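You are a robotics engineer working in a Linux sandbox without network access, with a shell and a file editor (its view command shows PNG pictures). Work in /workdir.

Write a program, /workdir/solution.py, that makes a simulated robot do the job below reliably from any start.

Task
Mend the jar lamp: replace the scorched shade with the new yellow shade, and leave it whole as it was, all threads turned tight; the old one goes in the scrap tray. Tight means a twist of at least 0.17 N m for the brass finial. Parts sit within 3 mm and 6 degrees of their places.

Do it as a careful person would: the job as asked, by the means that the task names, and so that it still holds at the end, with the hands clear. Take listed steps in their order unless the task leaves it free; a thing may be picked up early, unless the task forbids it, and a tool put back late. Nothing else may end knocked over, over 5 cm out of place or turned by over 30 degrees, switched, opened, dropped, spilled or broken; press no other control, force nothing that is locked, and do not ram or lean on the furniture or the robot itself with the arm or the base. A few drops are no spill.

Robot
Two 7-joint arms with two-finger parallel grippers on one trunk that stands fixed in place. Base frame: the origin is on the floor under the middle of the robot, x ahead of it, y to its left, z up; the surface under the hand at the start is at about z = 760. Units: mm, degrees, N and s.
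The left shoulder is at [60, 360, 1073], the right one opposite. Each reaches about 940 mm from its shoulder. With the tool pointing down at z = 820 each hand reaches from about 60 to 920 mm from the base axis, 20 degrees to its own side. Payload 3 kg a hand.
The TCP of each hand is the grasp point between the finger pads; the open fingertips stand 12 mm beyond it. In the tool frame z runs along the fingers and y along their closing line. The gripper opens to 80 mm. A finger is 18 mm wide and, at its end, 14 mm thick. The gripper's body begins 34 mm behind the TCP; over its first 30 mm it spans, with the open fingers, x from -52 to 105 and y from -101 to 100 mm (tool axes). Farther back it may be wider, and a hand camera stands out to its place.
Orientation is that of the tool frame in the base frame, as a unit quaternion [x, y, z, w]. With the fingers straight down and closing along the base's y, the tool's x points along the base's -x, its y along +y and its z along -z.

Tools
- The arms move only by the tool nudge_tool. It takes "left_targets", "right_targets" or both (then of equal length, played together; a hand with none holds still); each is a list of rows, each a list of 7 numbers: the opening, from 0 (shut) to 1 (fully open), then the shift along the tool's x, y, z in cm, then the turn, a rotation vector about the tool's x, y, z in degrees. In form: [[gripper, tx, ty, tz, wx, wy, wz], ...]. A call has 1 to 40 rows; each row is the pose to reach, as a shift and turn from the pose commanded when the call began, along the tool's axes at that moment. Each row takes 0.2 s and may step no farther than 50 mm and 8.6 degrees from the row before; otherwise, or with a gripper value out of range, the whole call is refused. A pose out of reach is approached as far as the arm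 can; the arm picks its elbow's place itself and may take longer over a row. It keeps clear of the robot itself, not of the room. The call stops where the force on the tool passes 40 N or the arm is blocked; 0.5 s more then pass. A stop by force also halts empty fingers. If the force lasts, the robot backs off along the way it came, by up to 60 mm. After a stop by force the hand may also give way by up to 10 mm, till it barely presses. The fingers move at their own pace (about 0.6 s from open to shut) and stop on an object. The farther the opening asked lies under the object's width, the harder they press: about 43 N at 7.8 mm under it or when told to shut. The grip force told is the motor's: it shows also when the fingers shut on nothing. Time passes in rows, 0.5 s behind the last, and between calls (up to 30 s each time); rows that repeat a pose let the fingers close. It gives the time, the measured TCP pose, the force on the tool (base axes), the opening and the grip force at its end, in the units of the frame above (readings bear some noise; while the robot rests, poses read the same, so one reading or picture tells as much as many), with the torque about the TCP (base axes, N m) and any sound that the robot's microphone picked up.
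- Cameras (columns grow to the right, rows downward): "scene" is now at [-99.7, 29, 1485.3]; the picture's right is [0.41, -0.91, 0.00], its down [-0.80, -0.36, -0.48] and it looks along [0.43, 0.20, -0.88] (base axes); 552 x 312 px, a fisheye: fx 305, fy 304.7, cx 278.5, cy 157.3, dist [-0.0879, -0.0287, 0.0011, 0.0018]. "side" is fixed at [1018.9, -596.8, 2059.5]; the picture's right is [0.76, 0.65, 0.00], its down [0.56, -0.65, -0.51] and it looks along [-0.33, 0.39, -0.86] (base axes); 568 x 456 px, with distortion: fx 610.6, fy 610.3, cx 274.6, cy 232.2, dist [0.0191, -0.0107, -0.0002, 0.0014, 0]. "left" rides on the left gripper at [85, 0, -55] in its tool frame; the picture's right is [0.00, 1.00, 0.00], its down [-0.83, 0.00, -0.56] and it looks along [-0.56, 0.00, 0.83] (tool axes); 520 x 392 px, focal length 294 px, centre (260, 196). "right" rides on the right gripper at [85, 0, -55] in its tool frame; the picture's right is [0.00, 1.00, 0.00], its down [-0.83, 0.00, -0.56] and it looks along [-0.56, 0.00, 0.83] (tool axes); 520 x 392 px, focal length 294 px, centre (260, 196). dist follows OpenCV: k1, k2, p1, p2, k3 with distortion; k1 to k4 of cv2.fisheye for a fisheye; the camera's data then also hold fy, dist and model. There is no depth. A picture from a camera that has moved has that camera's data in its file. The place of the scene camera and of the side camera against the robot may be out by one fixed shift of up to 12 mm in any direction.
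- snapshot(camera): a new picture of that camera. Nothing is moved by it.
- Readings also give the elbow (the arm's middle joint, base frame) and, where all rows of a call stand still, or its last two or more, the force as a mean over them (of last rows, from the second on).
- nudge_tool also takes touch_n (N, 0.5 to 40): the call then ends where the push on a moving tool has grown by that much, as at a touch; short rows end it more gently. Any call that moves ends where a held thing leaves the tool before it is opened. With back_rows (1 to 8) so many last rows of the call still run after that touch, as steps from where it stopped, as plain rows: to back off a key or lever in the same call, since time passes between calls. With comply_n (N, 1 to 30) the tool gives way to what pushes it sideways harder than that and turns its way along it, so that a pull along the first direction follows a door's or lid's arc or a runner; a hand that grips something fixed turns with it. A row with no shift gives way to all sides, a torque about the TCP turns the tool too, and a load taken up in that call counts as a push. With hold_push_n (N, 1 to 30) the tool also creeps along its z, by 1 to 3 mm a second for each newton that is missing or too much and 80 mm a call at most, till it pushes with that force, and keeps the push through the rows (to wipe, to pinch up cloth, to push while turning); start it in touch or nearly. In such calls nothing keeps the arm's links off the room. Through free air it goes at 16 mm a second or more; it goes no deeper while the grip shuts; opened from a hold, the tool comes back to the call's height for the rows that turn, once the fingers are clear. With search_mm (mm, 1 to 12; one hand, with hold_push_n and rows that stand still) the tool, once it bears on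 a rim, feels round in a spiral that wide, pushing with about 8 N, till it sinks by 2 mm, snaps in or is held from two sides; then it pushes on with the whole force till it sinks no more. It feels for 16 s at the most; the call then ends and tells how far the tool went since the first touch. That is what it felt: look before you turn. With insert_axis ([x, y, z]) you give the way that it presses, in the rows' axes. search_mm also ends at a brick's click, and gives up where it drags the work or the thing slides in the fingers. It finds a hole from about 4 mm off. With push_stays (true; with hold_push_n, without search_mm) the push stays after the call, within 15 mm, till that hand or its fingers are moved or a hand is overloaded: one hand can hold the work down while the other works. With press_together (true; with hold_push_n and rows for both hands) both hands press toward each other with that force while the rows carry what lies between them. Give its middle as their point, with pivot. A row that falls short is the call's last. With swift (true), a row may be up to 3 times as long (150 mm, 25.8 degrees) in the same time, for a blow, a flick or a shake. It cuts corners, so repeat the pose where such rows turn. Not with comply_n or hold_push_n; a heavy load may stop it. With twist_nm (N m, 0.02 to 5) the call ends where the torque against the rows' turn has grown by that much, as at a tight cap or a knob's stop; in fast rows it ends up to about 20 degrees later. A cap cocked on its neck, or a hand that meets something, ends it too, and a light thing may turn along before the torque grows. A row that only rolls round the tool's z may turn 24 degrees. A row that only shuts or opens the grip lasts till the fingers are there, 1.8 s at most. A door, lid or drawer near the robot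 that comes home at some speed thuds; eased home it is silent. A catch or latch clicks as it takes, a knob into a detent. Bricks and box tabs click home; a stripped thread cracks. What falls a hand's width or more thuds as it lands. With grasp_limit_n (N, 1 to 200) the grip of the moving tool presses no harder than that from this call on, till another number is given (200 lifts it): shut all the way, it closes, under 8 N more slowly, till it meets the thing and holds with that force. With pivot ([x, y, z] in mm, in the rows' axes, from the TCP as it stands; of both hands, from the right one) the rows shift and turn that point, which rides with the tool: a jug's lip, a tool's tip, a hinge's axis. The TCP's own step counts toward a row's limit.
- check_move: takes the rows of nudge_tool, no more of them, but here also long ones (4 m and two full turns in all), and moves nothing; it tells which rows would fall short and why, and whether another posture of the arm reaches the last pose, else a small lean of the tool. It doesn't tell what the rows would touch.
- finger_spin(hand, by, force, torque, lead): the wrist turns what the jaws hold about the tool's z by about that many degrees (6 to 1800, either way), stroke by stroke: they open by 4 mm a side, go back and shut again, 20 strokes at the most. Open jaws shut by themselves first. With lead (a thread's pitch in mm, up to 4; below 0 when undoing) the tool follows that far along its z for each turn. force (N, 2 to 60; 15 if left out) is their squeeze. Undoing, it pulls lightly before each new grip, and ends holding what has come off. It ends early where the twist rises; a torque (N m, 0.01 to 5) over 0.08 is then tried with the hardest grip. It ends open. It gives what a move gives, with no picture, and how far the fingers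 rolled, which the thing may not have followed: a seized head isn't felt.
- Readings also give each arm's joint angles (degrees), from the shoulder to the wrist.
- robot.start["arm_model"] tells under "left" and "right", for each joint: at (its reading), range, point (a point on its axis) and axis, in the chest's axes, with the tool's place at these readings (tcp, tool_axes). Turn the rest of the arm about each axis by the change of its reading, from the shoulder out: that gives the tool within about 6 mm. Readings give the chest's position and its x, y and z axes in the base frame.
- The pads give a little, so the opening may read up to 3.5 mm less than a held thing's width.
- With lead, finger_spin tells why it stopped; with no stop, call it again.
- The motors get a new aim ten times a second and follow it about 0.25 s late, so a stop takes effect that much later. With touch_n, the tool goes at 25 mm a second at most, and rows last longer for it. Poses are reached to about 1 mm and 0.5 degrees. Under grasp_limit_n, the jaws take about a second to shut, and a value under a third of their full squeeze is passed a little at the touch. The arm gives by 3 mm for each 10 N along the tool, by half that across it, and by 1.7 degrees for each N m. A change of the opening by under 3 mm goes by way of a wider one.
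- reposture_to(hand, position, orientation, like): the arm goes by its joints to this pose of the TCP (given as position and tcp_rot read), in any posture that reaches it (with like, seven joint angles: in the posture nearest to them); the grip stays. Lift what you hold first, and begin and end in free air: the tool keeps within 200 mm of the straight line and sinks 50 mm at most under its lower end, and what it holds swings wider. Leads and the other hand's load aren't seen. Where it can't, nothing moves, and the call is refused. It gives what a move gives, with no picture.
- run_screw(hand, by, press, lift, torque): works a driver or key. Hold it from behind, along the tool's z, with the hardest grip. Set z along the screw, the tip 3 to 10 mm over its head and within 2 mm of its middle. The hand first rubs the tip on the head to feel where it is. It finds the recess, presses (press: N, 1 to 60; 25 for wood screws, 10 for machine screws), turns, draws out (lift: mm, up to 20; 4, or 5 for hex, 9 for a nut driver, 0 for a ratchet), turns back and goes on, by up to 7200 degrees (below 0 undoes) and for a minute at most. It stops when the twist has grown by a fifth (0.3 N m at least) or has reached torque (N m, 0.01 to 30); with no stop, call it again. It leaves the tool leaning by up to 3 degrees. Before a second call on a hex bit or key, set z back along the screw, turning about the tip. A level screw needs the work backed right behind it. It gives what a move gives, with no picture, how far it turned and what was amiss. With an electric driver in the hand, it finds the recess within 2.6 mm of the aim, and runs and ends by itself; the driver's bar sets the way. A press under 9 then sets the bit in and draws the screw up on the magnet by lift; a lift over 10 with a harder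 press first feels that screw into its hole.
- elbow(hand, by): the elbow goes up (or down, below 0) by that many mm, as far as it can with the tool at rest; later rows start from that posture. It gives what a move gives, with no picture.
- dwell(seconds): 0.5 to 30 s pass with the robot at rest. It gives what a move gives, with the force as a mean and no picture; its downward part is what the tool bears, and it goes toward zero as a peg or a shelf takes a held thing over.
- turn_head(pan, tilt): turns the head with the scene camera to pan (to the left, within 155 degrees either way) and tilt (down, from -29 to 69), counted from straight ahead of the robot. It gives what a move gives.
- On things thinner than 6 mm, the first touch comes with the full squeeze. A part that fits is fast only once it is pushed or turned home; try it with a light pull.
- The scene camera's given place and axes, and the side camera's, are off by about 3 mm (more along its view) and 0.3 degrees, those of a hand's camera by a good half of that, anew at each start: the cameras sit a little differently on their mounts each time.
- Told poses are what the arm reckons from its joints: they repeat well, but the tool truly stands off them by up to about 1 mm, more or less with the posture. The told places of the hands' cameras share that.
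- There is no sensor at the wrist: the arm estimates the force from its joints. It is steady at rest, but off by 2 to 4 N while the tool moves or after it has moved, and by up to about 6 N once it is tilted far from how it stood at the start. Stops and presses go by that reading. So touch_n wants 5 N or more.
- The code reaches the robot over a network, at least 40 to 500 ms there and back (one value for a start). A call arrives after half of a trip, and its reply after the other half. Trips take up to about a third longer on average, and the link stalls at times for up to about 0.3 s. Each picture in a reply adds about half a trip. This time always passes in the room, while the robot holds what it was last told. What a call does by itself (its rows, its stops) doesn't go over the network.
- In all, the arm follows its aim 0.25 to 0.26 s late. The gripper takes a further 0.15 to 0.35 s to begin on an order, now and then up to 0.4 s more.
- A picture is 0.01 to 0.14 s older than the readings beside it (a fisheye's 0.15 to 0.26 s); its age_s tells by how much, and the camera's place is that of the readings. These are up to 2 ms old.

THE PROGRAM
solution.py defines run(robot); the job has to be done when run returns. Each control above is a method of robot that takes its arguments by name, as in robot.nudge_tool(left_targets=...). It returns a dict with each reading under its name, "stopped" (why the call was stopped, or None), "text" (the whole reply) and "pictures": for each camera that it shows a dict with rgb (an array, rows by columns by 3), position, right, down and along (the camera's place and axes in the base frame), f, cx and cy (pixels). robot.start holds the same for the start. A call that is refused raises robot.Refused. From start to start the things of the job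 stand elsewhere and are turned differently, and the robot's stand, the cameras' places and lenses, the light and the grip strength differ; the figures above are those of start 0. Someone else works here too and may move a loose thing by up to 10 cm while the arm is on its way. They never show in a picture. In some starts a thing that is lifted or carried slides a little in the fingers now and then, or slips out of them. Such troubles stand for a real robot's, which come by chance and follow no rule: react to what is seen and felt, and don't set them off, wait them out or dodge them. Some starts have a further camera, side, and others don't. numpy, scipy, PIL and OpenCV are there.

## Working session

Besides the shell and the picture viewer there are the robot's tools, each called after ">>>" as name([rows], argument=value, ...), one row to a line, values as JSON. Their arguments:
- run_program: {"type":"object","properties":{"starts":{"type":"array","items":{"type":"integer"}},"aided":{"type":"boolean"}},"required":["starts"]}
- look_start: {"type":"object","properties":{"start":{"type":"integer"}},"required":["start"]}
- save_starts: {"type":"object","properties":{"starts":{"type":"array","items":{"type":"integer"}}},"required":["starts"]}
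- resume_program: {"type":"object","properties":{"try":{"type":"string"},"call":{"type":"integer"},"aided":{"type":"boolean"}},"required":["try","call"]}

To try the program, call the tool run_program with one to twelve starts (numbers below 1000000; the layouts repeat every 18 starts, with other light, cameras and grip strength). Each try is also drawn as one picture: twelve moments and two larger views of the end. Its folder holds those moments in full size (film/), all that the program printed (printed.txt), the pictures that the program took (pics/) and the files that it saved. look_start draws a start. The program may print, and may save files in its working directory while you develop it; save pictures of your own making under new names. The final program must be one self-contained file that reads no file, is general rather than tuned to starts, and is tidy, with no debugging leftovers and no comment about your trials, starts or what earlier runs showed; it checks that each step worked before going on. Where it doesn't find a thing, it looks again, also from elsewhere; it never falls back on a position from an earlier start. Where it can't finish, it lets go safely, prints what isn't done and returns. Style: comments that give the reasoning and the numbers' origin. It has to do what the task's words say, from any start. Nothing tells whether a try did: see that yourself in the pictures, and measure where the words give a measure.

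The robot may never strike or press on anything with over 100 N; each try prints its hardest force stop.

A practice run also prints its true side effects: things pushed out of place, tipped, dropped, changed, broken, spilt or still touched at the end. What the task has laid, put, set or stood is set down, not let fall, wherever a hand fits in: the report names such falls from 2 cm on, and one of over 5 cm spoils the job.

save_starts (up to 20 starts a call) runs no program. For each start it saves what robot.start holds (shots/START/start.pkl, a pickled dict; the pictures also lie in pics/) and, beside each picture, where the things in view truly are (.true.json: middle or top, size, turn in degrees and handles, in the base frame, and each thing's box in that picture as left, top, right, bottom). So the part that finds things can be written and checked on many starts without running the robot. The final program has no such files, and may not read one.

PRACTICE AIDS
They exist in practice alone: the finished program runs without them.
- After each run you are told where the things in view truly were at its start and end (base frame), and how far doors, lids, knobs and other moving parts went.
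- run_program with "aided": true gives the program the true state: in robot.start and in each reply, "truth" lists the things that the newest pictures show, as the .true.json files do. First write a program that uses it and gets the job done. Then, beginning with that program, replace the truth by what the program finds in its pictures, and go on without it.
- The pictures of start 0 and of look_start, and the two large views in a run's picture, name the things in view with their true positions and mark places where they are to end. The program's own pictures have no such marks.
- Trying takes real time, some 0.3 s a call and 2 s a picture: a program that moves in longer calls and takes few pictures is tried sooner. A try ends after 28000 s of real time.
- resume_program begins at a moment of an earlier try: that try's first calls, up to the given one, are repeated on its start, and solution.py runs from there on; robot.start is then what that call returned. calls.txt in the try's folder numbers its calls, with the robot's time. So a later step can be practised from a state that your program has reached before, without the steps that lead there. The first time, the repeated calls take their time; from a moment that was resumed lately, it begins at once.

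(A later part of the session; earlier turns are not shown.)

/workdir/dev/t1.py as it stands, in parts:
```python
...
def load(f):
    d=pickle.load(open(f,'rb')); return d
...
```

```bash
cd /workdir && cat src/b_vision.py
```

```text
# ---- Outlines: what a part's edges are, seen from an eye given in the part's own frame.
# Each gives points on the edges and the edges' directions there.

def circle(radius, z, count):
    angles = np.linspace(0, 2 * np.pi, count, endpoint=False)
    cos, sin = np.cos(angles), np.sin(angles)
    return np.c_[radius * cos, radius * sin, np.full(count, z)], np.c_[-sin, cos, 0 * cos]


def lathe(profile, lift=0.0):
    return np.vstack([circle(radius, z + lift, 36)[0] for radius, z in profile])


def joined(*outlines):
    return tuple(np.vstack(part) for part in zip(*outlines))


def only(outline, keep):
    return outline[0][keep], outline[1][keep]


def wire_edges(line, radius, eye):
    """Both edges of a round wire along the line."""
    points, tangents = line
    aside = unit(np.cross(tangents, points - eye)) * radius
    return joined((points + aside, tangents), (points - aside, tangents))


class Silhouette:
    """The common outline of some convex pieces. Edges of brass on brass are too faint to use."""

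    def __init__(self, pieces, eye):
        self.eye = eye
        ahead = unit(pieces[0].mean(0) - eye)
        across = unit(np.cross(ahead, np.eye(3)[np.abs(ahead).argmin()]))
        self.axes = np.array([across, np.cross(ahead, across), ahead])
        self.loops = [piece[cv2.convexHull(self.flat(piece), returnPoints=False)[:, 0]]
                      for piece in pieces]

    def flat(self, points):
        local = (points - self.eye) @ self.axes.T
        return (1000 * local[:, :2] / np.maximum(local[:, 2:], 1)).astype(np.float32)

    def covers(self, points, but=None):
        spots = self.flat(points)
        covered = np.zeros(len(points), bool)
        for loop in self.loops:
            if loop is not but:
                corners = self.flat(loop)
                sides, to = np.roll(corners, -1, 0) - corners, spots[:, None] - corners
                covered |= (sides[:, 0] * to[..., 1] > sides[:, 1] * to[..., 0]).all(1)
        return covered

    def edges(self, spacing):
        found = []
        for loop in self.loops:
            sides = np.roll(loop, -1, 0) - loop
            lengths = np.linalg.norm(np.cross(sides, self.axes[2]), axis=1)
            ends = np.cumsum(lengths)
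            marks = np.arange(spacing / 2, ends[-1], spacing)
            i = np.searchsorted(ends, marks)
            points = loop[i] + sides[i] * (1 - (ends[i] - marks) / lengths[i])[:, None]
            found.append(only((points, unit(sides[i])), ~self.covers(points, but=loop)))
        return joined(*found)


FINIAL_PIECES = [lathe(HEAD_PROFILE), lathe(NECK_PROFILE)]
CAP_PIECE = lathe(HEAD_PROFILE[1:])
LAMP_TOP_PIECES = [lathe([(HUB_RADIUS, 0), (HUB_RADIUS, -SADDLE_THICKNESS)]),
                   lathe([(STUD_RADIUS, 0), (STUD_RADIUS, STUD_HEIGHT - 1),
                          (STUD_RADIUS - 1, STUD_HEIGHT)])]
HUB_PIECE = lathe([(HUB_RADIUS, HUB_TOP), (HUB_RADIUS, HUB_BOTTOM)])
RIM_LINE = circle(SHADE_RADIUS - RIM_WIRE, -RIM_WIRE, 96)
ROUGH_RIM = joined(circle(SHADE_RADIUS, -RIM_WIRE, 20), circle(SHADE_RADIUS - 2 * RIM_WIRE, 0, 21))


def spoke_lines():
    hub, rim = (np.array([radius, 0, z]) for radius, z in SPOKE_ENDS)
    points = hub + np.linspace(0.08, 0.9, 20)[:, None] * (rim - hub)
    tangents = np.tile(unit(rim - hub), (len(points), 1))
    return joined(*[(points @ about_z(a).T, tangents @ about_z(a).T) for a in (0, 120, 240)])


SPOKE_LINES = spoke_lines()


def finial_outline(eye):
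    """Frame: the middle of its base, z up its axis. Its dark bore shows from below."""
    bore = circle(BORE_RADIUS, 0, 20 * (unit(eye)[2] < -0.3))
    return joined(Silhouette(FINIAL_PIECES, eye).edges(1.0), bore)


def cap_outline(eye):
    """All that shows of a finial that stands on the table: its sides mirror the wood."""
    return Silhouette([CAP_PIECE], eye).edges(1.0)


def saddle_outline(eye):
    """Frame: the foot of the stud."""
    return Silhouette(LAMP_TOP_PIECES, eye).edges(1.0)


def shade_outline(eye, on_lamp=False, gap=None):
    """Frame: the middle of its top, z up, x along a spoke. gap: from the hub up to the finial."""
    pieces = [HUB_PIECE]
    if on_lamp:
        pieces += [piece + HUB_BOTTOM * UP for piece in LAMP_TOP_PIECES]
    if gap is not None:
        pieces += [piece + (HUB_TOP + gap) * UP for piece in FINIAL_PIECES]
    middle = Silhouette(pieces, eye)
    spokes = wire_edges(SPOKE_LINES, SPOKE_WIRE, eye)
    parts = [wire_edges(RIM_LINE, RIM_WIRE, eye), middle.edges(1.5),
             only(spokes, ~middle.covers(spokes[0]))]
    if not on_lamp:
        parts.append(circle(HUB_HOLE, HUB_TOP, 12))
    # The lower rim shows from inside, through the top, and from outside where it faces the eye.
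    low = circle(SHADE_RADIUS - RIM_WIRE, RIM_WIRE - SHADE_HEIGHT, 72)
    points, tangents = wire_edges(low, RIM_WIRE, eye)
    inner = apart(points, 0 * UP) < SHADE_RADIUS - RIM_WIRE
    at_top = points + (eye - points) * points[:, 2:] / (points[:, 2:] - eye[2])
    through_top = (apart(at_top, 0 * UP) < SHADE_RADIUS - 7) & ~middle.covers(points)
    facing = ((eye - points)[:, :2] * points[:, :2]).sum(1) > 7 * SHADE_RADIUS
    parts.append(only((points, tangents), np.where(inner, through_top, facing)))
    return joined(*parts)


def tray_lines(half, count):
    """The straight stretches of a square, without the tray's round corners."""
    along = np.linspace(-0.8, 0.8, count) * TRAY_HALF
    points = np.c_[np.full(count, half), along, 0 * along]
    tangents = np.tile([0.0, 1.0, 0.0], (count, 1))
    return joined(*[(points @ about_z(a).T, tangents @ about_z(a).T) for a in range(0, 360, 90)])


TRAY_PIECE = np.vstack([tray_lines(TRAY_HALF, 2)[0],
                        tray_lines(TRAY_HALF, 2)[0] - TRAY_HEIGHT * UP])


def tray_outline(eye):
    """Frame: the middle of its rim."""
    return joined(Silhouette([TRAY_PIECE], eye).edges(5.0), tray_lines(TRAY_HALF - TRAY_WALL, 20))


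# ---- Pictures

class View:
    """One picture of a hand camera, with what is needed to hold outlines against it."""

    def __init__(self, picture, eye, in_the_way):
        self.eye = eye
        self.axes = np.array([picture['right'], picture['down'], picture['along']], float)
        self.focal = picture['f']
        self.centre = np.array([picture['cx'], picture['cy']]) - 0.5    # pixels count from 0
        # Logarithms make an edge as strong in shadow as in the sun; 12 levels tame the grain.
        rgb = cv2.GaussianBlur(np.asarray(picture['rgb'], np.float32), (0, 0), 0.6)
        red, green, blue = np.moveaxis(np.log(rgb + 12), 2, 0)
        self.light, self.yellow, self.red = (red + green + blue) / 3, green - blue, red - green
        self.colour = np.dstack([self.light, self.yellow, self.red])
        # Brass has a yellow of 0.7 to 1.3, wood of 0.2 to 0.5 with as much red, the floor no red.
        self.brass = np.clip(np.minimum(self.yellow - 0.35, self.yellow - self.red - 0.1) / 0.3,
                             0, 1) * (self.red > -0.05)
        self.shine = np.maximum(self.brass, self.light > 5.3)      # brass, or a glint on it
        self.wood = (self.red > 0.14) & (self.red < 0.65) & (self.yellow < 0.7) & (self.light < 5.1)
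        self.dark = self.light < 3.9
        self.pale = (abs(self.yellow - 0.1) < 0.22) & (abs(self.red - 0.05) < 0.17) & ~self.dark
        self.grey = (abs(self.yellow - 0.05) < 0.15) & (abs(self.red) < 0.2) & (self.light > 3.7)
        self.blue = (self.red < -0.12) & (self.yellow < 0.05)
        self.clear = np.zeros(self.light.shape, np.float32)
        self.clear[3:-3, 3:-3] = 1
        for piece in in_the_way:
            corners = np.clip(self.project(piece), -5000, 5000).round().astype(np.int32)
            cv2.fillConvexPoly(self.clear, cv2.convexHull(corners), 0)
        self._gradients = {}

    def project(self, points):
        local = (points - self.eye) @ self.axes.T
        return local[..., :2] / np.maximum(local[..., 2:], 1) * self.focal + self.centre

    def on_plane(self, pixels, z):
        rays = np.c_[(pixels - self.centre) / self.focal, np.ones(len(pixels))] @ self.axes
        return self.eye + rays * ((z - self.eye[2]) / np.minimum(rays[:, 2], -1e-3))[:, None]

    def pixels_per_mm(self, point):
        return self.focal / max(np.linalg.norm(point - self.eye), 1)

    @staticmethod
    def sample(image, pixels):
        """Interpolated values of the image; zero outside it."""
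        flat = pixels.reshape(-1, 2).astype(np.float32)
        rows = np.pad(flat, ((0, 1024 - len(flat) % 1024), (0, 0))).reshape(-1, 1024, 2)
        values = cv2.remap(image.astype(np.float32, copy=False), rows, None, cv2.INTER_LINEAR)
        return values.reshape(-1, *image.shape[2:])[:len(flat)].reshape(
            pixels.shape[:-1] + image.shape[2:])

    def sees(self, points):
        return self.sample(self.clear, self.project(points)) > 0.5

    def mean(self, image, points):
        """The image's mean over those of the points that are in sight."""
        seen = self.sees(points)
        return (self.sample(image, self.project(points)) * seen).sum(-1) / (seen.sum(-1) + 1e-6)

    def normals(self, points, tangents):
        pixels = self.project(points)
        along = unit(self.project(points + 0.1 * tangents) - pixels)
        return pixels, np.stack([-along[..., 1], along[..., 0]], -1)

    def edge_score(self, points, tangents, blur):
        """From 0 to 1: how well edges in the picture run along the outline (on the last axis)."""
        if blur not in self._gradients:
            down, right = np.gradient(cv2.GaussianBlur(self.colour, (0, 0), blur), axis=(0, 1))
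            products = [(a * b).sum(2) for a, b in ((right, right), (right, down), (down, down))]
            self._gradients[blur] = np.dstack(products + [self.clear]) * self.clear[..., None]
        pixels, normals = self.normals(points, tangents)
        xx, xy, yy, seen = np.moveaxis(self.sample(self._gradients[blur], pixels), -1, 0)
        nx, ny = normals[..., 0], normals[..., 1]
        across = np.maximum(xx * nx * nx + 2 * xy * nx * ny + yy * ny * ny, 0)
        # Grain and edges that merely cross the outline change along it as well, and so drop out.
        edge = np.maximum(np.sqrt(across) - 1.5 * np.sqrt(np.maximum(xx + yy - across, 0)), 0)
        edge *= np.hypot(1, blur)
        # An outline that is more than half out of sight can't earn the full score.
        return (edge / (edge + 0.04)).sum(-1) / np.maximum(seen.sum(-1), seen.shape[-1] / 2)

    def nearest_edges(self, pixels, normals, span):
        """How far along each normal the best edge within span pixels lies, and its weight."""
        steps = np.arange(-span - 1, span + 1.01, 0.5)
        beside = np.array([-1.2, 0, 1.2])[:, None] * (normals[:, None, None, ::-1] * [1, -1])
        spots = pixels[:, None, None] + steps[:, None, None] * normals[:, None, None] + beside
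        profile = self.sample(self.colour, spots).mean(2)
        slope = np.linalg.norm(profile[:, 2:] - profile[:, :-2], axis=2)
        before, here, after, steps = slope[:, :-2], slope[:, 1:-1], slope[:, 2:], steps[2:-2]
        merit = here * (here >= before) * (here > after) * np.exp(-0.5 * (steps / span / 0.6) ** 2)
        best = np.arange(len(pixels)), merit.argmax(1)
        a, b, c = before[best], here[best], after[best]
        offsets = steps[best[1]] + 0.25 * (a - c) / np.minimum(a - 2 * b + c, -1e-6)
        weights = b * b / (b * b + 0.05 ** 2) * (merit[best] > 0) * self.sample(self.clear, pixels)
        return np.where(weights > 0, offsets, 0), weights

    def outline(self, shape, pose):
        points, tangents = shape(pose.inverse().place(self.eye))
        return pose.place(points), tangents @ pose.R.T

    def score(self, shape, pose):
        return float(self.edge_score(*self.outline(shape, pose), 0.6))

    def slide(self, shape, pose, shifts, blur):
        """The pose, moved by the one of the shifts that lays the outline best on the edges."""
        points, tangents = self.outline(shape, pose)
        scores = self.edge_score(points + shifts[:, None], tangents, blur)
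        return pose.shifted(shifts[scores.argmax()])

    def fit(self, shape, pose, slack, spans=(3, 2, 2, 1.5, 1.5)):
        """Robust least squares onto the edges. slack: how far the pose may be off in x, y, z
        (mm) and about them (degrees)."""
        start, prior = pose, 1 / np.square(slack)
        for span in spans:
            points, tangents = self.outline(shape, pose)
            pixels, normals = self.normals(points, tangents)
            offsets, weights = self.nearest_edges(pixels, normals, span)
            motions = [*np.eye(3), *(np.radians(np.cross(a, points - pose.p)) for a in np.eye(3))]
            slopes = np.stack([((self.project(points + motion / 100) - pixels) * normals).sum(1)
                               for motion in motions], 1) * 100
            gone = np.r_[pose.p - start.p, turn_vector(pose.R @ start.R.T)]
            step = np.zeros(6)
            for _ in range(4):
                trust = weights / (1 + ((offsets - slopes @ step) / (0.35 * span)) ** 2)
                step = np.linalg.solve(slopes.T @ (slopes * trust[:, None]) + np.diag(prior),
                                       slopes.T @ (trust * offsets) - prior * gone)
            pose = Pose(pose.p + step[:3], turn(step[3:]) @ pose.R)
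        return pose

    def lattice(self, z, step):
        """The points of a level grid over the work area that are in sight."""
        points = square_grid(800, step, [z]) + [600, 0, 0]
        points = points[np.abs(points[:, 0] - 650) < 400]
        return points[self.sees(points)]


def peaks(points, scores, spacing, count):
    """Indices of the best scores whose points lie at least spacing apart."""
    scores, found = np.array(scores, float), []
    while len(found) < count and len(scores) and scores.max() > 0:
        found.append(scores.argmax())
        scores[np.linalg.norm(points - points[found[-1]], axis=1) < spacing] = 0
    return found


def lattice_scores(view, places, line, blur):
    """The edge score of an outline at each of the places, in batches that bound the memory."""
    batches = np.array_split(places, len(places) // 4000 + 1)
    return np.concatenate([view.edge_score(line[0] + batch[:, None], line[1], blur)
                           for batch in batches])


def blur_for(view, point):
    """A blur that lets an edge be 2.5 mm off at that point."""
    return float(np.clip(np.round(2.5 * view.pixels_per_mm(point)), 1, 4))


# ---- Finding the parts. Each finder gives (evidence, pose) pairs. Real parts have an evidence of
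# 0.6 and more, clutter and shadows one of 0.45 at the most.

SURE = 0.52
LIKELY = 0.38                               # enough for a part that is found just where it was
FREE = (9, 9, 9, 9, 9, 9)                   # slack of a fit in all six ways
LEVEL = (9, 9, 9, 0.01, 0.01, 9)            # ... of a thing that is known to stand level
RESTING = (9, 9, 0.05, 0.01, 0.01, 9)       # ... and whose height is known as well


def sure(found):
    return best_first(pair for pair in found if pair[0] > SURE)


def shade_evidence(view, shape, pose):
    # Rim and spokes must both be there: a bowl has no spokes, the harp has no rim.
    weaker = min(view.score(partial(wire_edges, line, wire), pose)
                 for line, wire in ((RIM_LINE, RIM_WIRE), (SPOKE_LINES, SPOKE_WIRE)))
    # The hub's colour counts little, as it glints white in the sun. The lining is always pale.
    hub = view.mean(view.brass, pose.place(circle(8, HUB_TOP, 12)[0]))
    wall = lathe([(SHADE_RADIUS - 3, z) for z in (-10, -25, -40)])
    eye = pose.inverse().place(view.eye)
    at_top = wall + (eye - wall) * wall[:, 2:] / (wall[:, 2:] - eye[2])
    lining = view.mean(view.pale, pose.place(wall[apart(at_top, 0 * UP) < SHADE_RADIUS - 8]))
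    return (view.score(shape, pose) + weaker) / 2 + 0.1 * hub - 0.5 * max(0.75 - lining, 0)


def wall_yellowness(view, pose):
    """The share of a shade's outside that is yellow: a third and more of the new one's."""
    wall = lathe([(SHADE_RADIUS, z) for z in (-20, -45, -70)])
    eye = pose.inverse().place(view.eye)
    facing = wall[:, :2] @ eye[:2] > SHADE_RADIUS ** 2
    return view.mean(view.brass, pose.place(wall[facing]))


def settle_shade(view, guess, shape, slack=FREE):
    """The shade that lies within a few mm and degrees of the guess."""
    pose = view.slide(shape, guess, square_grid(4, 1, range(-8, 9, 2)), blur_for(view, guess.p) / 2)
    pose = view.fit(shape, view.fit(shape, pose, slack, (5, 4, 3)), slack)
    return shade_evidence(view, shape, pose), pose


def best_spoke_yaw(view, pose):
    """The shade's pose, turned about its axis so that the spokes lie on brass lines."""
    turns = [Pose(pose.p, pose.R @ about_z(angle)) for angle in np.arange(-60, 60, 2.0)]
    spokes = partial(wire_edges, SPOKE_LINES, SPOKE_WIRE)
    blur = blur_for(view, pose.p) / 2
    return max(turns, key=lambda turned: view.edge_score(*view.outline(spokes, turned), blur)
               + view.mean(view.brass, turned.place(SPOKE_LINES[0])))


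def shade_by_rim(view, guess, shape, slack):
    """First the rim, then the spokes, then the whole."""
    pose = view.fit(partial(wire_edges, RIM_LINE, RIM_WIRE), guess, slack, (6, 4, 3))
    return settle_shade(view, best_spoke_yaw(view, pose), shape, slack)


def find_shades(view, z, shape):
    """Upright shades whose top is about at that height."""
    places = view.lattice(z, 4)
    blur = blur_for(view, view.on_plane(view.centre[None], z)[0])
    found = []
    for i in peaks(places, lattice_scores(view, places, ROUGH_RIM, blur), 12, 6):
        evidence, pose = shade_by_rim(view, upright(places[i]), shape, LEVEL)
        # A circle of another size fits only at a wrong height; 8 mm are the camera's own error.
        found.append((evidence - 0.01 * max(abs(pose.p[2] - z) - 8, 0), pose))
    return found


def find_tray(view):
    """Squares of the tray's size that are grey in the corners, which a shade leaves free."""
    places = view.lattice(TABLE + TRAY_HEIGHT, 6)
    places = places[view.mean(view.grey, places[:, None] + circle(88, 0, 16)[0]) > 0.3]
    squares = []
    for yaw in range(0, 90, 5):
        line = [part @ about_z(yaw).T for part in tray_lines(TRAY_HALF - TRAY_WALL / 2, 8)]
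        scores = lattice_scores(view, places, line, 1.5)
        squares += [(scores[i], upright(places[i], yaw)) for i in peaks(places, scores, 20, 2)]
    found = []
    for _, pose in best_first(squares)[:8]:
        pose = view.slide(tray_outline, pose, square_grid(21, 3), 1.0)
        pose = view.fit(tray_outline, pose, (9, 9, 2, 0.01, 0.01, 9), (5, 4, 3, 2))
        inside = view.mean(view.grey, pose.place(tray_lines(TRAY_HALF - 14, 2)[0]))
        outside = view.mean(view.grey, pose.place(tray_lines(TRAY_HALF + 14, 5)[0]))
        whole = view.sees(pose.place(tray_lines(TRAY_HALF, 5)[0])).mean()
        found.append((view.score(tray_outline, pose) - 0.5 * max(0.7 - inside, 0)
                      - 0.5 * max(outside - 0.4, 0) - max(0.7 - whole, 0), pose))
    return found


def brass_spots(view, z, count, white=False):
    """Places at that height with the most brass around them, and less of it farther out.
    white: a glint counts as brass, even with no yellow beside it."""
    places, colour = view.lattice(z, 4), view.shine if white else view.brass
    brass, shine, outer = (view.mean(image, places[:, None] + circle(radius, 0, 8)[0])
                           for image, radius in ((colour, 7), (view.shine, 7), (colour, 26)))
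    return places[peaks(places, np.minimum(shine, 2 * brass) - outer - 0.15, 20, count)]


def find_fallen_shades(view):
    """Shades at any height and lean, with no part under the table: a rim around a hub."""
    found = find_shades(view, ON_TABLE, shade_outline) + find_shades(view, ON_LAMP, shade_outline)
    spots = [pose.place(HUB_TOP * UP) for evidence, pose in found if evidence > LIKELY]
    leans = turn(square_grid(36, 6))
    points, tangents = (part @ leans.transpose(0, 2, 1)
                        for part in (ROUGH_RIM[0] - HUB_TOP * UP, ROUGH_RIM[1]))
    for spot in chain(spots, *(brass_spots(view, ON_TABLE + 30, 8, white) for white in (0, 1))):
        hubs = np.vstack([view.on_plane(view.project(spot)[None], z)
                          for z in np.arange(ON_TABLE - 15, ON_LAMP + 15, 6)])
        scores = view.edge_score(hubs[:, None, None] + points, tangents, blur_for(view, spot))
        for i in peaks(leans[:, :, 2], scores.max(0), 0.25, 3):     # leans 15 degrees apart
            guess = Pose(hubs[scores[:, i].argmax()] - HUB_TOP * leans[i, :, 2], leans[i])
            found.append(shade_by_rim(view, guess, shade_outline, FREE))
    foot = circle(SHADE_RADIUS, -SHADE_HEIGHT, 12)[0]
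    return [pair for pair in found if pair[1].place(foot)[:, 2].min() > TABLE - 12]


def settle_saddle(view, guess, within):
    """The lamp's bare top within so many mm of the guess."""
    pose = view.slide(saddle_outline, guess, square_grid(within, 1), blur_for(view, guess.p) / 2)
    pose = view.fit(saddle_outline, pose, RESTING)
    # The blue jar lies straight under it, and shows around the bulb.
    jar = at_height(pose.p, TABLE + 65) + lathe([(30, 0), (42, -10)])
    return view.score(saddle_outline, pose) - max(0.25 - view.mean(view.blue, jar), 0), pose


def find_saddle(view):
    return [settle_saddle(view, upright(spot), 8) for spot in brass_spots(view, SADDLE, 6)]


def finial_evidence(view, shape, pose, loose=False):
    """It shines within its outline, in a yellow that isn't greenish. A loose one must also be
    wholly in sight, with nothing but the table or the tray around it."""
    points = view.outline(shape, pose)[0]
    middle = points.mean(0)
    inside = np.vstack([middle + scale * (points - middle) for scale in (0.35, 0.7)])
    brass = view.mean(view.brass, inside)
    redness = view.mean(view.red * view.brass, inside) / max(brass, 0.01)
    lacks = [0.75 - view.mean(view.shine, inside), 0.35 - brass, 3 * (0.18 - redness)]
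    if loose:
        outside = middle + (1.3 + 0.17 / view.pixels_per_mm(middle)) * (points - middle)
        plain = (view.red > 0.14) | ((view.dark | view.grey) & (view.light < 5.3))
        lacks += [0.9 - view.sees(points).mean(), view.mean(view.brass, outside) - 0.2,
                  0.6 * (0.85 - view.mean(plain, outside))]
    return view.score(shape, pose) - np.maximum(lacks, 0).sum()


def settle_finial(view, guess, within):
    """The loose finial within so many mm of the guess."""
    shape = cap_outline if guess.tilt < 45 else finial_outline
    pose = view.slide(shape, guess, square_grid(within, 1.5), blur_for(view, guess.p) / 2)
    pose = view.fit(shape, pose, RESTING)
    return finial_evidence(view, shape, pose, loose=True), pose


def finial_at_rest(spot, attitude):
    """Its pose when it rests in that attitude with its middle over the spot."""
    lowest = (np.vstack(FINIAL_PIECES) @ attitude[2]).min()
    return Pose(spot - at_height(FINIAL_MIDDLE * attitude[:, 2], lowest), attitude)


def find_finial(view, floor):
    """The finial on a floor of that height, standing or fallen."""
    found = []
    for spot in brass_spots(view, floor + FINIAL_MIDDLE, 10):
        pixel = view.project(spot)[None]
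        guesses = [upright(view.on_plane(pixel, floor + 30)[0] - 30 * UP)]      # by its cap
        under = at_height(view.on_plane(pixel, floor + HEAD_WIDTH / 2)[0], floor)
        guesses += [finial_at_rest(under, about_z(yaw) @ turn([0, tilt, 0]))
                    for tilt in FALLEN_TILTS for yaw in range(0, 360, 20 if tilt == 90 else 40)]
        found += [settle_finial(view, guess, 9) for guess in guesses]
    return found


def find_finial_in_hand(view, hand, guess):
    """The finial's pose between the fingers, along whose pads it may have slid. To be believed,
    a pose that is swung round between them has to fit plainly better."""
    head = guess.place(HEAD_GRIP * UP)
    found = [(LIKELY, guess)]
    for angle in range(0, 360, 15):
        pose = Pose(head, turn(angle * hand.R[:, 1])) @ guess.shifted(-head)
        shifts = box(range(-6, 7, 2) if angle else [0], [0], np.arange(-16, 4, 0.5)) @ hand.R.T
        pose = view.slide(finial_outline, pose, shifts, 1.0)
        pose = view.fit(finial_outline, pose, (0.3, 0.3, 2, 1, 1, 1))
        found.append((view.score(finial_outline, pose) - 0.1 * bool(angle), pose))
    return best_first(found)[0][1]


def find_finial_on_stud(view, shade):
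    """The finial's pose over that shade's hub; None if it isn't there. The hub has 2 mm of play
    on the stud. Across the view that can be measured; along it, it looks like a height."""
    seated = shade @ upright(HUB_TOP * UP)
    shifts = box([0], np.arange(-2.5, 3, 0.5), np.arange(-1, 14, 0.5))
    pose = view.slide(finial_outline, seated, shifts @ about_z(heading(shade.p - view.eye)).T, 1.0)
    pose = view.fit(finial_outline, pose, (0.5, 0.5, 9, 0.01, 0.01, 0.01))
    return pose if finial_evidence(view, finial_outline, pose) > 0.33 else None


class TableMap:
    """Where bare table top has been seen, on a grid."""
    STEP = 5.0

    def __init__(self):
        xs, ys = np.arange(250, 1050, self.STEP), np.arange(-800, 800, self.STEP)
        self.cells = np.stack(np.meshgrid(xs, ys, [TABLE], indexing='ij'), -1)[:, :, 0]
        self.wood = np.zeros(self.cells.shape[:2], bool)
        self.shadow = self.wood.copy()

    def add(self, view):
        pixels, seen = view.project(self.cells), view.sees(self.cells)
        self.wood |= seen & (view.sample(view.wood, pixels) > 0.5)
        self.shadow |= seen & (view.sample(view.dark, pixels) > 0.5)

    def vacate(self, p, radius):
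        self.wood |= apart(self.cells, p) < radius

    def is_bare(self, points):
        """Whether all of the points lie over places where nothing but the table was seen."""
        i, j = np.clip((points - self.cells[0, 0])[:, :2] // self.STEP, 0,
                       np.array(self.wood.shape) - 1).astype(int).T
        return (self.wood | self.shadow)[i, j].all()

    def room(self):
        """For each cell, the distance to the nearest thing or edge, and that to the edge alone."""
        # The top is the hull of the broad wooden patches, without the legs that show below it.
        broad = cv2.morphologyEx(self.wood.astype(np.uint8), cv2.MORPH_OPEN, np.ones((11, 11)))
        top = np.zeros_like(broad)
        if broad.any():
            cv2.fillConvexPoly(top, cv2.convexHull(cv2.findNonZero(broad)), 1)
        free = cv2.medianBlur(top & (self.wood | self.shadow), 3)
        return [cv2.distanceTransform(np.pad(area, 1), cv2.DIST_L2, 5)[1:-1, 1:-1].ravel()
                * self.STEP for area in (free, top)]
```

```bash
cd /workdir && cat dev/fault.py dev/fault3.py; cat dev/lg.py; ls runs runs/029* | head -60; df -h /workdir | tail -1
```

```text
# fault injection (practice only): FAULTS(rng) -> {(part name, carry number, nudge number): (share of the rows, kick in mm)}
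_call = Hand.call; _F = {'carry': {}, 'k': 0, 'last': None}
def _fcall(self, control, **arguments):
    if 'plan' not in _F:
        _F['rng'] = np.random.default_rng(int(np.asarray(self.robot.start['pictures']['left']['rgb'], int).sum()))
        _F['plan'] = FAULTS(_F['rng']); print('faults', _F['plan'])
    _F.setdefault('hands', set()).add(self)
    if all(h.load is None for h in _F['hands']): _F['last'] = None
    key = self.side + '_targets'
    if self.load is not None and key in arguments:
        if _F['last'] is not self.load:
            _F['last'] = self.load; _F['k'] = 0; _F['carry'][self.load.name] = _F['carry'].get(self.load.name, 0) + 1
        _F['k'] += 1
        fault = _F['plan'].get((self.load.name, _F['carry'][self.load.name], _F['k']))
        if fault:
            rows = [list(r) for r in arguments[key]]; j = min(int(fault[0] * len(rows)), len(rows) - 1)
            a = _F['rng'].uniform(0, 6.283); kick = np.array([np.cos(a), np.sin(a)]) * fault[1] / 10
            rows = (rows + [list(rows[-1]) for _ in range(3)])[:j + 4]
            for i, r in enumerate(rows[j:]):
                r[0] = (self.width + 20) / 80
                r[1] += kick[0] * min(i, 2) / 2; r[2] += kick[1] * min(i, 2) / 2
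            _log('FAULT', self.load.name, _r(self.pose.p), j, len(rows))
            self.robot.nudge_tool(**{key: rows})
            self.robot.dwell(seconds=1.0)
            self.robot.nudge_tool(**{key: [[0, 0, 0, 0, 0, 0, 0]]})
            return _call(self, self.robot.dwell, seconds=0.5)
    return _call(self, control, **arguments)
Hand.call = _fcall

# practice only: after it is first parked, the finial is turned onto its dome (TOPPLE(rng) -> bool)
_off = Job.take_finial_off
def _foff(self):
    _off(self)
    if _F.get('toppled') or self.finial.dropped or not TOPPLE(_F['rng']): return
    _F['toppled'] = True; plan, _F['plan'] = _F['plan'], {}
    grips, rests = Job.finial_grips, Job.finial_rests
    for want, tilt in ((34, 90), (124, _F['rng'].uniform(140, 170))):
        def g(self, hand):
            for way in grips(self, hand):
                h = way[2].inverse() @ self.finial.pose
                if abs(way[2].tilt - 34) < 2 and abs(h.tilt - want) < 3 and abs(h.R[1, 2]) < 0.05: yield way
        def r(self, hand, spot):
            for wrist, pitch in product(range(-135, 136, 15), range(0, 61, 2)):
                rest = finial_at_rest(spot, hand.above(spot, wrist).R @ turn([0, pitch, 0]) @ hand.held.R)
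                if abs(rest.tilt - tilt) < 3:
                    pose = rest @ hand.held.inverse(); m = self.low_merit(hand, pose, hand.width + 16)
                    if m is not None: yield m, hand, pose
        Job.finial_grips, Job.finial_rests = g, r
        try: self.put_finial_down(self.pick_finial())
        finally: Job.finial_grips, Job.finial_rests = grips, rests
    print('TOPPLED', _T.get('brass finial', {}).get('tilt')); _F['carry']['finial'] = 1; _F['plan'] = plan
Job.take_finial_off = _foff
def FAULTS(rng):
    plan = {('finial', c, 2): (rng.uniform(0, 0.7), rng.uniform(0, 6)) for c in (4, 6)}
    plan[('finial', 8, 3)] = (rng.uniform(0, 1), 3)
    return plan
def TOPPLE(rng): return True
"""compact log: lg.py run from_regex [n] [skip_regex]"""
import sys,re
L=open(f'/workdir/runs/{sys.argv[1]}/log.txt').read().split('\n')
a=sys.argv[2]; n=int(sys.argv[3]) if len(sys.argv)>3 else 40
skip=sys.argv[4] if len(sys.argv)>4 else 'NOPE'
i=next(k for k,l in enumerate(L) if (float(l[1:7])>=float(a) if a.replace('.','').isdigit() and l else re.search(a,l)))
for l in [l for l in L[i:] if not re.search(skip,l)][:n]:
    l=re.sub(r' +',' ',l); l=re.sub(r"\[.stopped in row \d+ \(\w+ hand\): (.{25}).*",r'STOP \1',l); l=re.sub(r' j7 \S+','',l); l=re.sub(r' \(\d+\.\ds\)','',l)
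    l=re.sub(r' rows \(.*?\)','',l).replace("'hold_push_n'",'P').replace("'push_stays': True",'').replace('.0,',',').replace('.0]',']')
    print(l[:200])
runs:
002_start0
003_start0
004_start0
005_start0
006_start0
007_start0
008_start0
009_start0
010_start0
011_start0
012_start0
013_start0
014_start0
015_start1
015_start10
015_start12
015_start14
015_start2
015_start3
015_start4
015_start8
016_start0
017_start0
017_start12
018_start0
019_start0
019_start10
019_start12
019_start14
019_start2
019_start4
020_start1
020_start11
020_start13
020_start15
020_start16
020_start17
020_start3
020_start5
020_start6
020_start7
020_start8
020_start9
021_start17
022_start17
023_start0
023_start10
023_start12
023_start13
023_start14
023_start16
023_start17
023_start2
023_start4
024_start101
024_start102
024_start103
024_start105
024_start107
/dev/vda        252G  7.9G   74G  10% /
```

```bash
cd /workdir && ls runs | tail -25; ls runs/029_start306 | head; cat runs/029_start306/printed.txt; grep -n "peg" runs/029_start306/*.txt | head; ls shots | head -30
```

```text
027_start5
027_start6
027_start7
028_start306
028_start307
028_start308
028_start309
028_start310
028_start311
028_start312
028_start313
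028_start314
028_start315
028_start316
028_start317
029_start306
029_start307
029_start308
029_start309
029_start310
029_start311
029_start312
029_start313
029_start314
029_start316
calls.txt
film
film.png
log.txt
pics
printed.txt
solution.py
view_000.pkl
view_001.pkl
view_002.pkl
faults {('finial', 4, 2): (0.4785292843844726, 4.246669241677026), ('finial', 6, 2): (0.5045448286228401, 1.973696591132215), ('finial', 8, 3): (0.8096267440960823, 3)}
Done: find the lamp, the yellow shade and the tray.
Setback: no spot was found for the finial.
Done: take the finial off.
Done: put the scorched shade in the tray.
Done: seat the yellow shade on the lamp.
The finial stood a twist of 0.25 N m.
Done: screw the finial on tight.
Done: check the lamp.
calls 527 views 80 t 798.4
0
1
10
11
12
13
14
15
16
17
2
3
4
5
6
7
8
9
```

View /workdir/runs/029_start306/film.png

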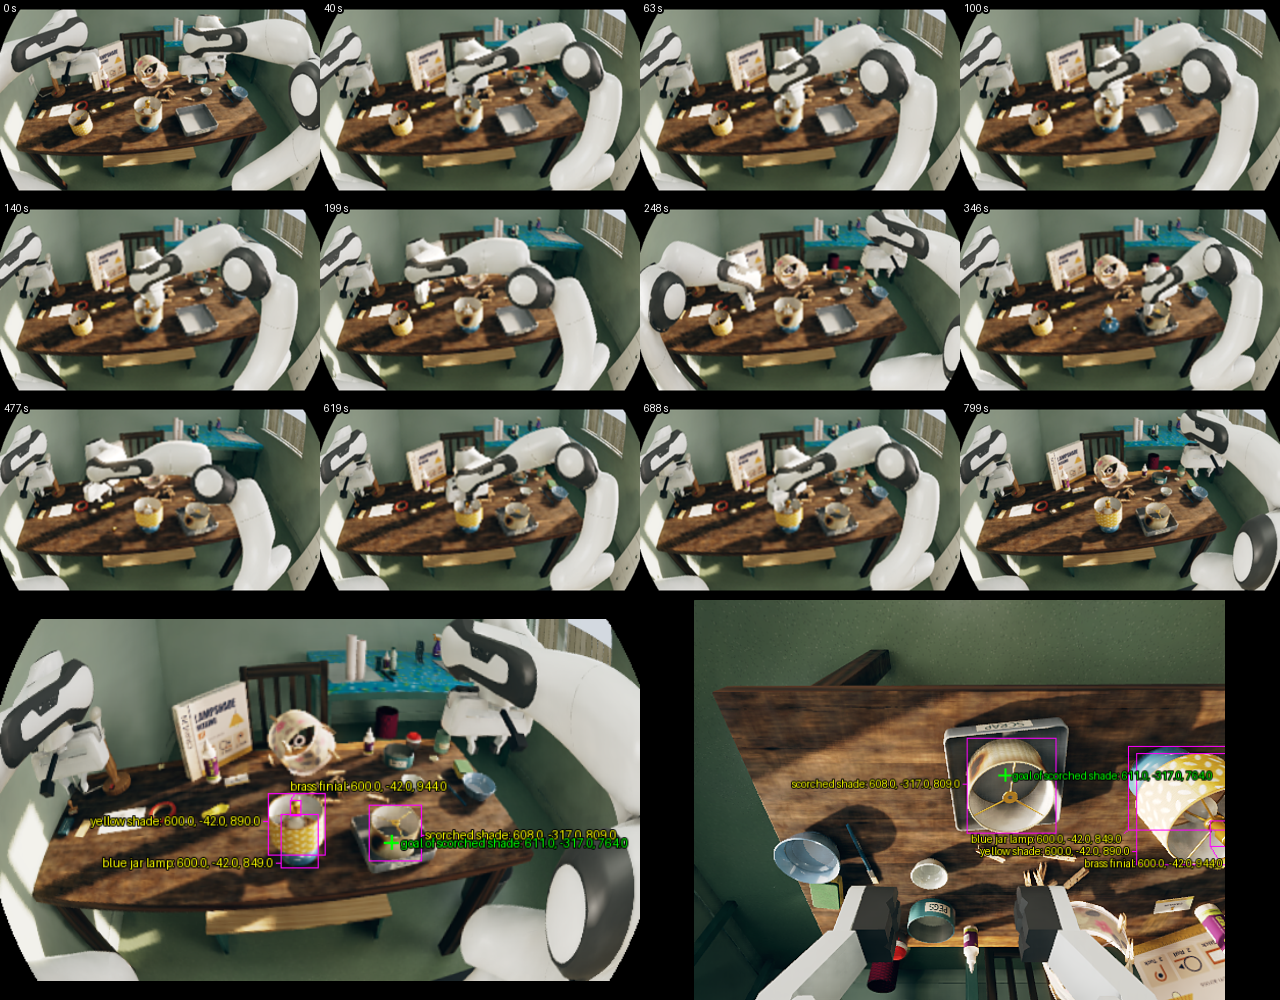

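```bash
cd /workdir && ls shots/0 shots/0/pics; python3 - <<'E'
import json,glob
for s in (0,1,2):
  for f in sorted(glob.glob(f'shots/{s}/pics/*true.json'))[:1]+sorted(glob.glob(f'shots/{s}/pics/*side*true.json'))[:1]:
    d=json.load(open(f))
    th=d['things'] if isinstance(d,dict) else d
    for t in th:
        if 'peg' in t['name']: print(s,f[-22:],{k:v for k,v in t.items() if k!='box'})
E
python3 dev/lg.py 029_start306 'put_finial_down' 70 'TRUTH|snapshot'
```

```text
shots/0:
pics
start.pkl

shots/0/pics:
000_left.json
000_left.png
000_left.true.json
000_right.json
000_right.png
000_right.true.json
000_scene.json
000_scene.png
000_scene.true.json
000_side.json
000_side.png
000_side.true.json
1 ics/000_left.true.json {'name': 'clothes peg', 'centre': [764.0, -330.0, 765.0], 'size': [73.0, 6.0, 9.0], 'yaw': 60.0, 'tilt': 0, 'foot_top_z': [760.0, 769.0]}
1 ics/000_left.true.json {'name': 'peg lever', 'centre': [771.0, -330.0, 765.0], 'moves': 'turns', 'axis': [0.0, 0.0, -1.0], 'pivot': [765.0, -335.0, 765.0], 'now': -0.0, 'shut_open': [0.0, 15.0]}
1 ics/000_side.true.json {'name': 'clothes peg', 'centre': [764.0, -330.0, 765.0], 'size': [73.0, 6.0, 9.0], 'yaw': 60.0, 'tilt': 0, 'foot_top_z': [760.0, 769.0]}
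1 ics/000_side.true.json {'name': 'peg lever', 'centre': [771.0, -330.0, 765.0], 'moves': 'turns', 'axis': [0.0, 0.0, -1.0], 'pivot': [765.0, -335.0, 765.0], 'now': -0.0, 'shut_open': [0.0, 15.0]}
2 ics/000_left.true.json {'name': 'clothes peg', 'centre': [719.0, -125.0, 765.0], 'size': [73.0, 6.0, 9.0], 'yaw': 78.0, 'tilt': 0, 'foot_top_z': [760.0, 769.0]}
2 ics/000_left.true.json {'name': 'peg lever', 'centre': [726.0, -123.0, 765.0], 'moves': 'turns', 'axis': [0.0, 0.0, -1.0], 'pivot': [722.0, -129.0, 765.0], 'now': -0.0, 'shut_open': [0.0, 15.0]}
2 ics/000_left.true.json {'name': 'clothes peg', 'centre': [857.0, 11.0, 910.0], 'size': [73.0, 6.0, 9.0], 'yaw': 16.0, 'tilt': 30, 'foot_top_z': [900.0, 921.0]}
2 ics/000_left.true.json {'name': 'peg lever', 'centre': [862.0, 6.0, 907.0], 'moves': 'turns', 'axis': [-0.03, 0.5, -0.87], 'pivot': [855.0, 7.0, 908.0], 'now': 7.3, 'shut_open': [0.0, 15.0]}
2 ics/000_left.true.json {'name': 'clothes peg', 'centre': [912.0, -141.0, 939.0], 'size': [73.0, 6.0, 9.0], 'yaw': 26.0, 'tilt': 130, 'foot_top_z': [930.0, 948.0]}
2 ics/000_left.true.json {'name': 'peg lever', 'centre': [913.0, -135.0, 934.0], 'moves': 'turns', 'axis': [-0.39, 0.66, 0.65], 'pivot': [909.0, -141.0, 936.0], 'now': 7.3, 'shut_open': [0.0, 15.0]}
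2 ics/000_left.true.json {'name': 'clothes peg', 'centre': [714.0, -280.0, 765.0], 'size': [73.0, 6.0, 9.0], 'yaw': 60.0, 'tilt': 0, 'foot_top_z': [760.0, 769.0]}
2 ics/000_left.true.json {'name': 'clothes peg', 'centre': [790.0, -162.0, 774.0], 'size': [73.0, 6.0, 9.0], 'yaw': 22.0, 'tilt': 0, 'foot_top_z': [769.0, 779.0]}
2 ics/000_left.true.json {'name': 'peg lever', 'centre': [796.0, -166.0, 774.0], 'moves': 'turns', 'axis': [0.0, 0.0, -1.0], 'pivot': [788.0, -166.0, 774.0], 'now': -0.0, 'shut_open': [0.0, 15.0]}
2 ics/000_left.true.json {'name': 'peg lever', 'centre': [721.0, -280.0, 765.0], 'moves': 'turns', 'axis': [0.0, 0.0, -1.0], 'pivot': [715.0, -285.0, 765.0], 'now': -0.0, 'shut_open': [0.0, 15.0]}
2 ics/000_side.true.json {'name': 'clothes peg', 'centre': [719.0, -125.0, 765.0], 'size': [73.0, 6.0, 9.0], 'yaw': 78.0, 'tilt': 0, 'foot_top_z': [760.0, 769.0]}
2 ics/000_side.true.json {'name': 'peg lever', 'centre': [726.0, -123.0, 765.0], 'moves': 'turns', 'axis': [0.0, 0.0, -1.0], 'pivot': [722.0, -129.0, 765.0], 'now': -0.0, 'shut_open': [0.0, 15.0]}
2 ics/000_side.true.json {'name': 'clothes peg', 'centre': [857.0, 11.0, 910.0], 'size': [73.0, 6.0, 9.0], 'yaw': 16.0, 'tilt': 30, 'foot_top_z': [900.0, 921.0]}
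2 ics/000_side.true.json {'name': 'peg lever', 'centre': [862.0, 6.0, 907.0], 'moves': 'turns', 'axis': [-0.03, 0.5, -0.87], 'pivot': [855.0, 7.0, 908.0], 'now': 7.3, 'shut_open': [0.0, 15.0]}
2 ics/000_side.true.json {'name': 'clothes peg', 'centre': [912.0, -141.0, 939.0], 'size': [73.0, 6.0, 9.0], 'yaw': 26.0, 'tilt': 130, 'foot_top_z': [930.0, 948.0]}
2 ics/000_side.true.json {'name': 'peg lever', 'centre': [913.0, -135.0, 934.0], 'moves': 'turns', 'axis': [-0.39, 0.66, 0.65], 'pivot': [909.0, -141.0, 936.0], 'now': 7.3, 'shut_open': [0.0, 15.0]}
2 ics/000_side.true.json {'name': 'clothes peg', 'centre': [714.0, -280.0, 765.0], 'size': [73.0, 6.0, 9.0], 'yaw': 60.0, 'tilt': 0, 'foot_top_z': [760.0, 769.0]}
2 ics/000_side.true.json {'name': 'clothes peg', 'centre': [790.0, -162.0, 774.0], 'size': [73.0, 6.0, 9.0], 'yaw': 22.0, 'tilt': 0, 'foot_top_z': [769.0, 779.0]}
2 ics/000_side.true.json {'name': 'peg lever', 'centre': [796.0, -166.0, 774.0], 'moves': 'turns', 'axis': [0.0, 0.0, -1.0], 'pivot': [788.0, -166.0, 774.0], 'now': -0.0, 'shut_open': [0.0, 15.0]}
2 ics/000_side.true.json {'name': 'peg lever', 'centre': [721.0, -280.0, 765.0], 'moves': 'turns', 'axis': [0.0, 0.0, -1.0], 'pivot': [715.0, -285.0, 765.0], 'now': -0.0, 'shut_open': [0.0, 15.0]}
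[ 193.3] >> put_finial_down right
[ 193.3] >> free_spot finial 
[ 193.3] spot (600,160,760.0)
[ 194.5] #121 r 2 -> (600.8,-44.1,1014.9) yaw -149.7 tilt 0.3 F (-1,-0.8,-0.6) Tz -0.11 w 23.8 41.6 
[ 198.7] #122 r 17 -> (599.9,160,1015.1) yaw 89.4 tilt 0.2 F (0.9,2,-0.8) Tz -0.03 w 23.8 40.2 
[ 200] #123 r 3 -> (600,160.3,965.6) yaw 88.9 tilt 0.2 F (0.4,0.7,0.7) Tz 0.14 w 23.8 40.9 
[ 200] >> see_held_finial right
[ 201.3] find_finial_in_hand (599.6,160.6,940.3) yaw 88.8 tilt 0.5
[ 201.3] held (-0,0.2,-24.8) yaw -0.0 tilt 0.7
[ 203.8] #126 r 5 -> (600.5,159.9,955.0) yaw 59.0 tilt 0.0 F (1.3,-0.3,-0.2) Tz 0.02 w 23.8 41.1 
[ 206] #127 r 7 -> (600.2,160.3,804.6) yaw 58.5 tilt 0.1 F (0.8,0.1,-0.2) Tz -0.12 w 23.8 40.7 
[ 208.8] #128 r 10 {'touch_n': 6.0} -> (601,159.7,785.2) yaw 58.9 tilt 0.1 F (0.4,0.8,1.1) Tz -0.03 w 23.8 40.4 STOP the force on the tool cha
[ 210.1] #129 r 3 {'touch_n': 6.0} -> (600.8,159.6,785.2) yaw 58.9 tilt 0.1 F (1.1,-0.3,0.1) Tz -0.08 w 23.8 41.1 STOP the force on the tool cha
[ 210.1] >> release right 
[ 211.5] #130 r 1 -> (600.8,159.7,785.1) yaw 58.9 tilt 0.1 F (1,-0.1,0.3) Tz -0.05 w 39.8 0.0 
[ 212.9] #131 r 3 -> (600.4,159.9,830.1) yaw 58.9 tilt 0.1 F (0.1,-0.7,0.5) Tz -0.01 w 39.8 0.1 
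[ 212.9] >> pick_finial
[ 212.9] >> inspect_finial
[ 212.9] >> look_for_finial 
[ 215.2] #132 r 8 -> (599.4,160.5,1014.7) yaw 59.0 tilt 0.3 F (0.2,-0.6,-0.5) Tz -0.05 w 39.8 0.0 
[ 219.2] #133 r 16 -> (418.8,-400.9,1199.1) yaw -0.0 tilt 0.4 F (1,-1.1,-1.5) Tz -0.14 w 39.8 0.1 
[ 221.8] #134 l 9 -> (574.5,168.6,1015.0) yaw -20.3 tilt 0.4 F (-3.4,-1,0.5) Tz -0.11 w 80.0 0.0 
[ 223] #135 l 2 -> (574.8,169,959.3) yaw -20.3 tilt 0.4 F (-4.3,-1.5,0.4) Tz -0.06 w 80.0 0.0 
[ 224.2] find_finial 0.79 (598.4,159.9,760.0) yaw 0.6 tilt 0.0 | 0.64 (599.1,156.2,793.8) yaw -173.6 tilt 161.0 | 0.61 (592.1,157.5,790.8) yaw 179.0 tilt 143.0
[ 231.2] #145 l 1 -> (574.9,168.9,959.3) yaw -20.3 tilt 0.4 F (-4.2,-1.6,-0.4) Tz -0.05 w 40.0 0.1 
[ 233.2] #146 l 6 -> (579,164.2,814.6) yaw -13.7 tilt 33.9 F (-2,-0.6,1.5) Tz 0.07 w 40.0 0.0 
[ 234.4] settle_finial 0.57 (592.9,161.5,760.0) yaw 0.3 tilt 0.0
[ 235.8] #149 l 1 -> (576.4,165.7,810.1) yaw -13.5 tilt 33.8 F (-2.6,-1.1,0.2) Tz 0.03 w 40.0 0.0 
[ 238] #150 l 7 {'touch_n': 6.0} -> (593.5,161.7,785.0) yaw -13.2 tilt 34.3 F (-2.9,0.5,0.6) Tz 0.01 w 40.0 0.1 
[ 239.4] #151 l 1 -> (593.4,161.3,784.9) yaw -13.2 tilt 34.3 F (-2.9,0.2,0.9) Tz -0.06 w 23.7 41.4 
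[ 240.9] #152 l 4 -> (573.7,166.1,814.1) yaw -13.2 tilt 34.3 F (-2.4,-0.7,-0.9) Tz -0.09 w 23.7 41.1 
[ 240.9] >> put_finial_down left
[ 240.9] >> free_spot finial 
[ 240.9] spot (595,165,760.0)
[ 243.2] #153 l 7 -> (573.7,166.3,965.8) yaw -13.2 tilt 34.2 F (-2.3,-0.3,-0.4) Tz 0.02 w 23.7 41.2 
[ 246.3] #154 l 12 -> (594.3,164.6,964.8) yaw -65.1 tilt 0.2 F (-3.8,0.4,-0.2) Tz -0.19 w 23.7 41.0 
[ 246.3] >> see_held_finial left
[ 247.6] find_finial_in_hand (591.8,170.3,938.4) yaw -50.7 tilt 19.7
[ 247.6] held (-6.5,0.2,-26.3) yaw 14.3 tilt 19.7
[ 247.6] >> free_spot finial 
[ 247.6] spot (640,110,760.0)
[ 249.7] #157 l 3 -> (594.8,164.8,1015.0) yaw -65.0 tilt 0.2 F (-1.5,-1.8,-0.2) Tz -0.1 w 23.7 41.0 
[ 251.1] #158 l 3 -> (640.1,109.7,1014.6) yaw -68.4 tilt 0.2 F (-2.1,-0.3,-0.2) Tz -0.16 w 23.7 40.0 
[ 252.2] #159 l 2 -> (640.3,110.3,965.3) yaw -68.4 tilt 0.3 F (-1.9,-1.1,0.1) Tz 0.17 w 23.7 40.8 
[ 252.2] >> see_held_finial left
[ 253.5] find_finial_in_hand (638.1,115.9,938.9) yaw -54.2 tilt 19.8
[ 253.5] held (-6.3,0.3,-26.3) yaw 14.3 tilt 20.2
[ 253.5] >> free_spot finial 
[ 253.5] spot (520,225,760.0)
[ 255.3] #162 l 2 -> (639.7,109.6,1014.5) yaw -68.4 tilt 0.2 F (-1.4,-1.6,-0.6) Tz -0.12 w 23.7 40.9 
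[ 257.5] #163 l 7 -> (519.7,225,1014.5) yaw -61.5 tilt 0.3 F (-2.3,-2,0.1) Tz -0.07 w 23.7 40.8 
[ 258.7] #164 l 2 -> (520.4,225.7,966.2) yaw -60.9 tilt 0.2 F (-2.3,-0.8,0.6) Tz -0.13 w 23.7 40.6 
[ 258.7] >> see_held_finial left
[ 260] find_finial_in_hand (517,230.9,939.2) yaw -46.7 tilt 20.4
[ 260] held (-6.3,-0.1,-26.6) yaw 14.3 tilt 20.2
[ 260] >> free_spot finial 
[ 260] spot (515,120,760.0)
[ 261.8] #167 l 2 -> (520.3,225.8,1015.2) yaw -60.9 tilt 0.2 F (-2.6,-2.8,-2.3) Tz -0.24 w 23.7 40.6 
[ 263.6] #168 l 5 -> (514.3,119.2,1015.5) yaw -73.2 tilt 0.2 F (-0.3,-0.6,0.2) Tz 0.06 w 23.7 40.5 
[ 265] #169 l 3 -> (515.2,120,965.0) yaw -72.6 tilt 0.4 F (-2.5,-0.8,0.8) Tz 0.05 w 23.7 41.2 
[ 265] >> see_held_finial left
[ 266.2] find_finial_in_hand (513.3,125.7,938.4) yaw -58.4 tilt 20.3
[ 266.2] held (-6.1,-0,-26.6) yaw 14.3 tilt 20.6
[ 266.2] >> free_spot finial 
[ 266.2] spot (580,105,760.0)
[ 268.3] #172 l 3 -> (515,120.1,1014.6) yaw -72.6 tilt 0.4 F (-2.9,-2.1,-2.1) Tz -0.31 w 23.7 40.7 
[ 269.7] #173 l 3 -> (580.1,104.6,1015.5) yaw -71.4 tilt 0.2 F (-2.8,-1.7,-0.1) Tz 0.04 w 23.7 41.2 
[ 271] #174 l 3 -> (580.1,104.8,964.6) yaw -71.0 tilt 0.2 F (-2.9,-1.1,0.0) Tz -0.17 w 23.7 41.1 
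[ 271] >> see_held_finial left
[ 272.3] find_finial_in_hand (578.3,110.9,938.2) yaw -56.7 tilt 20.9
```

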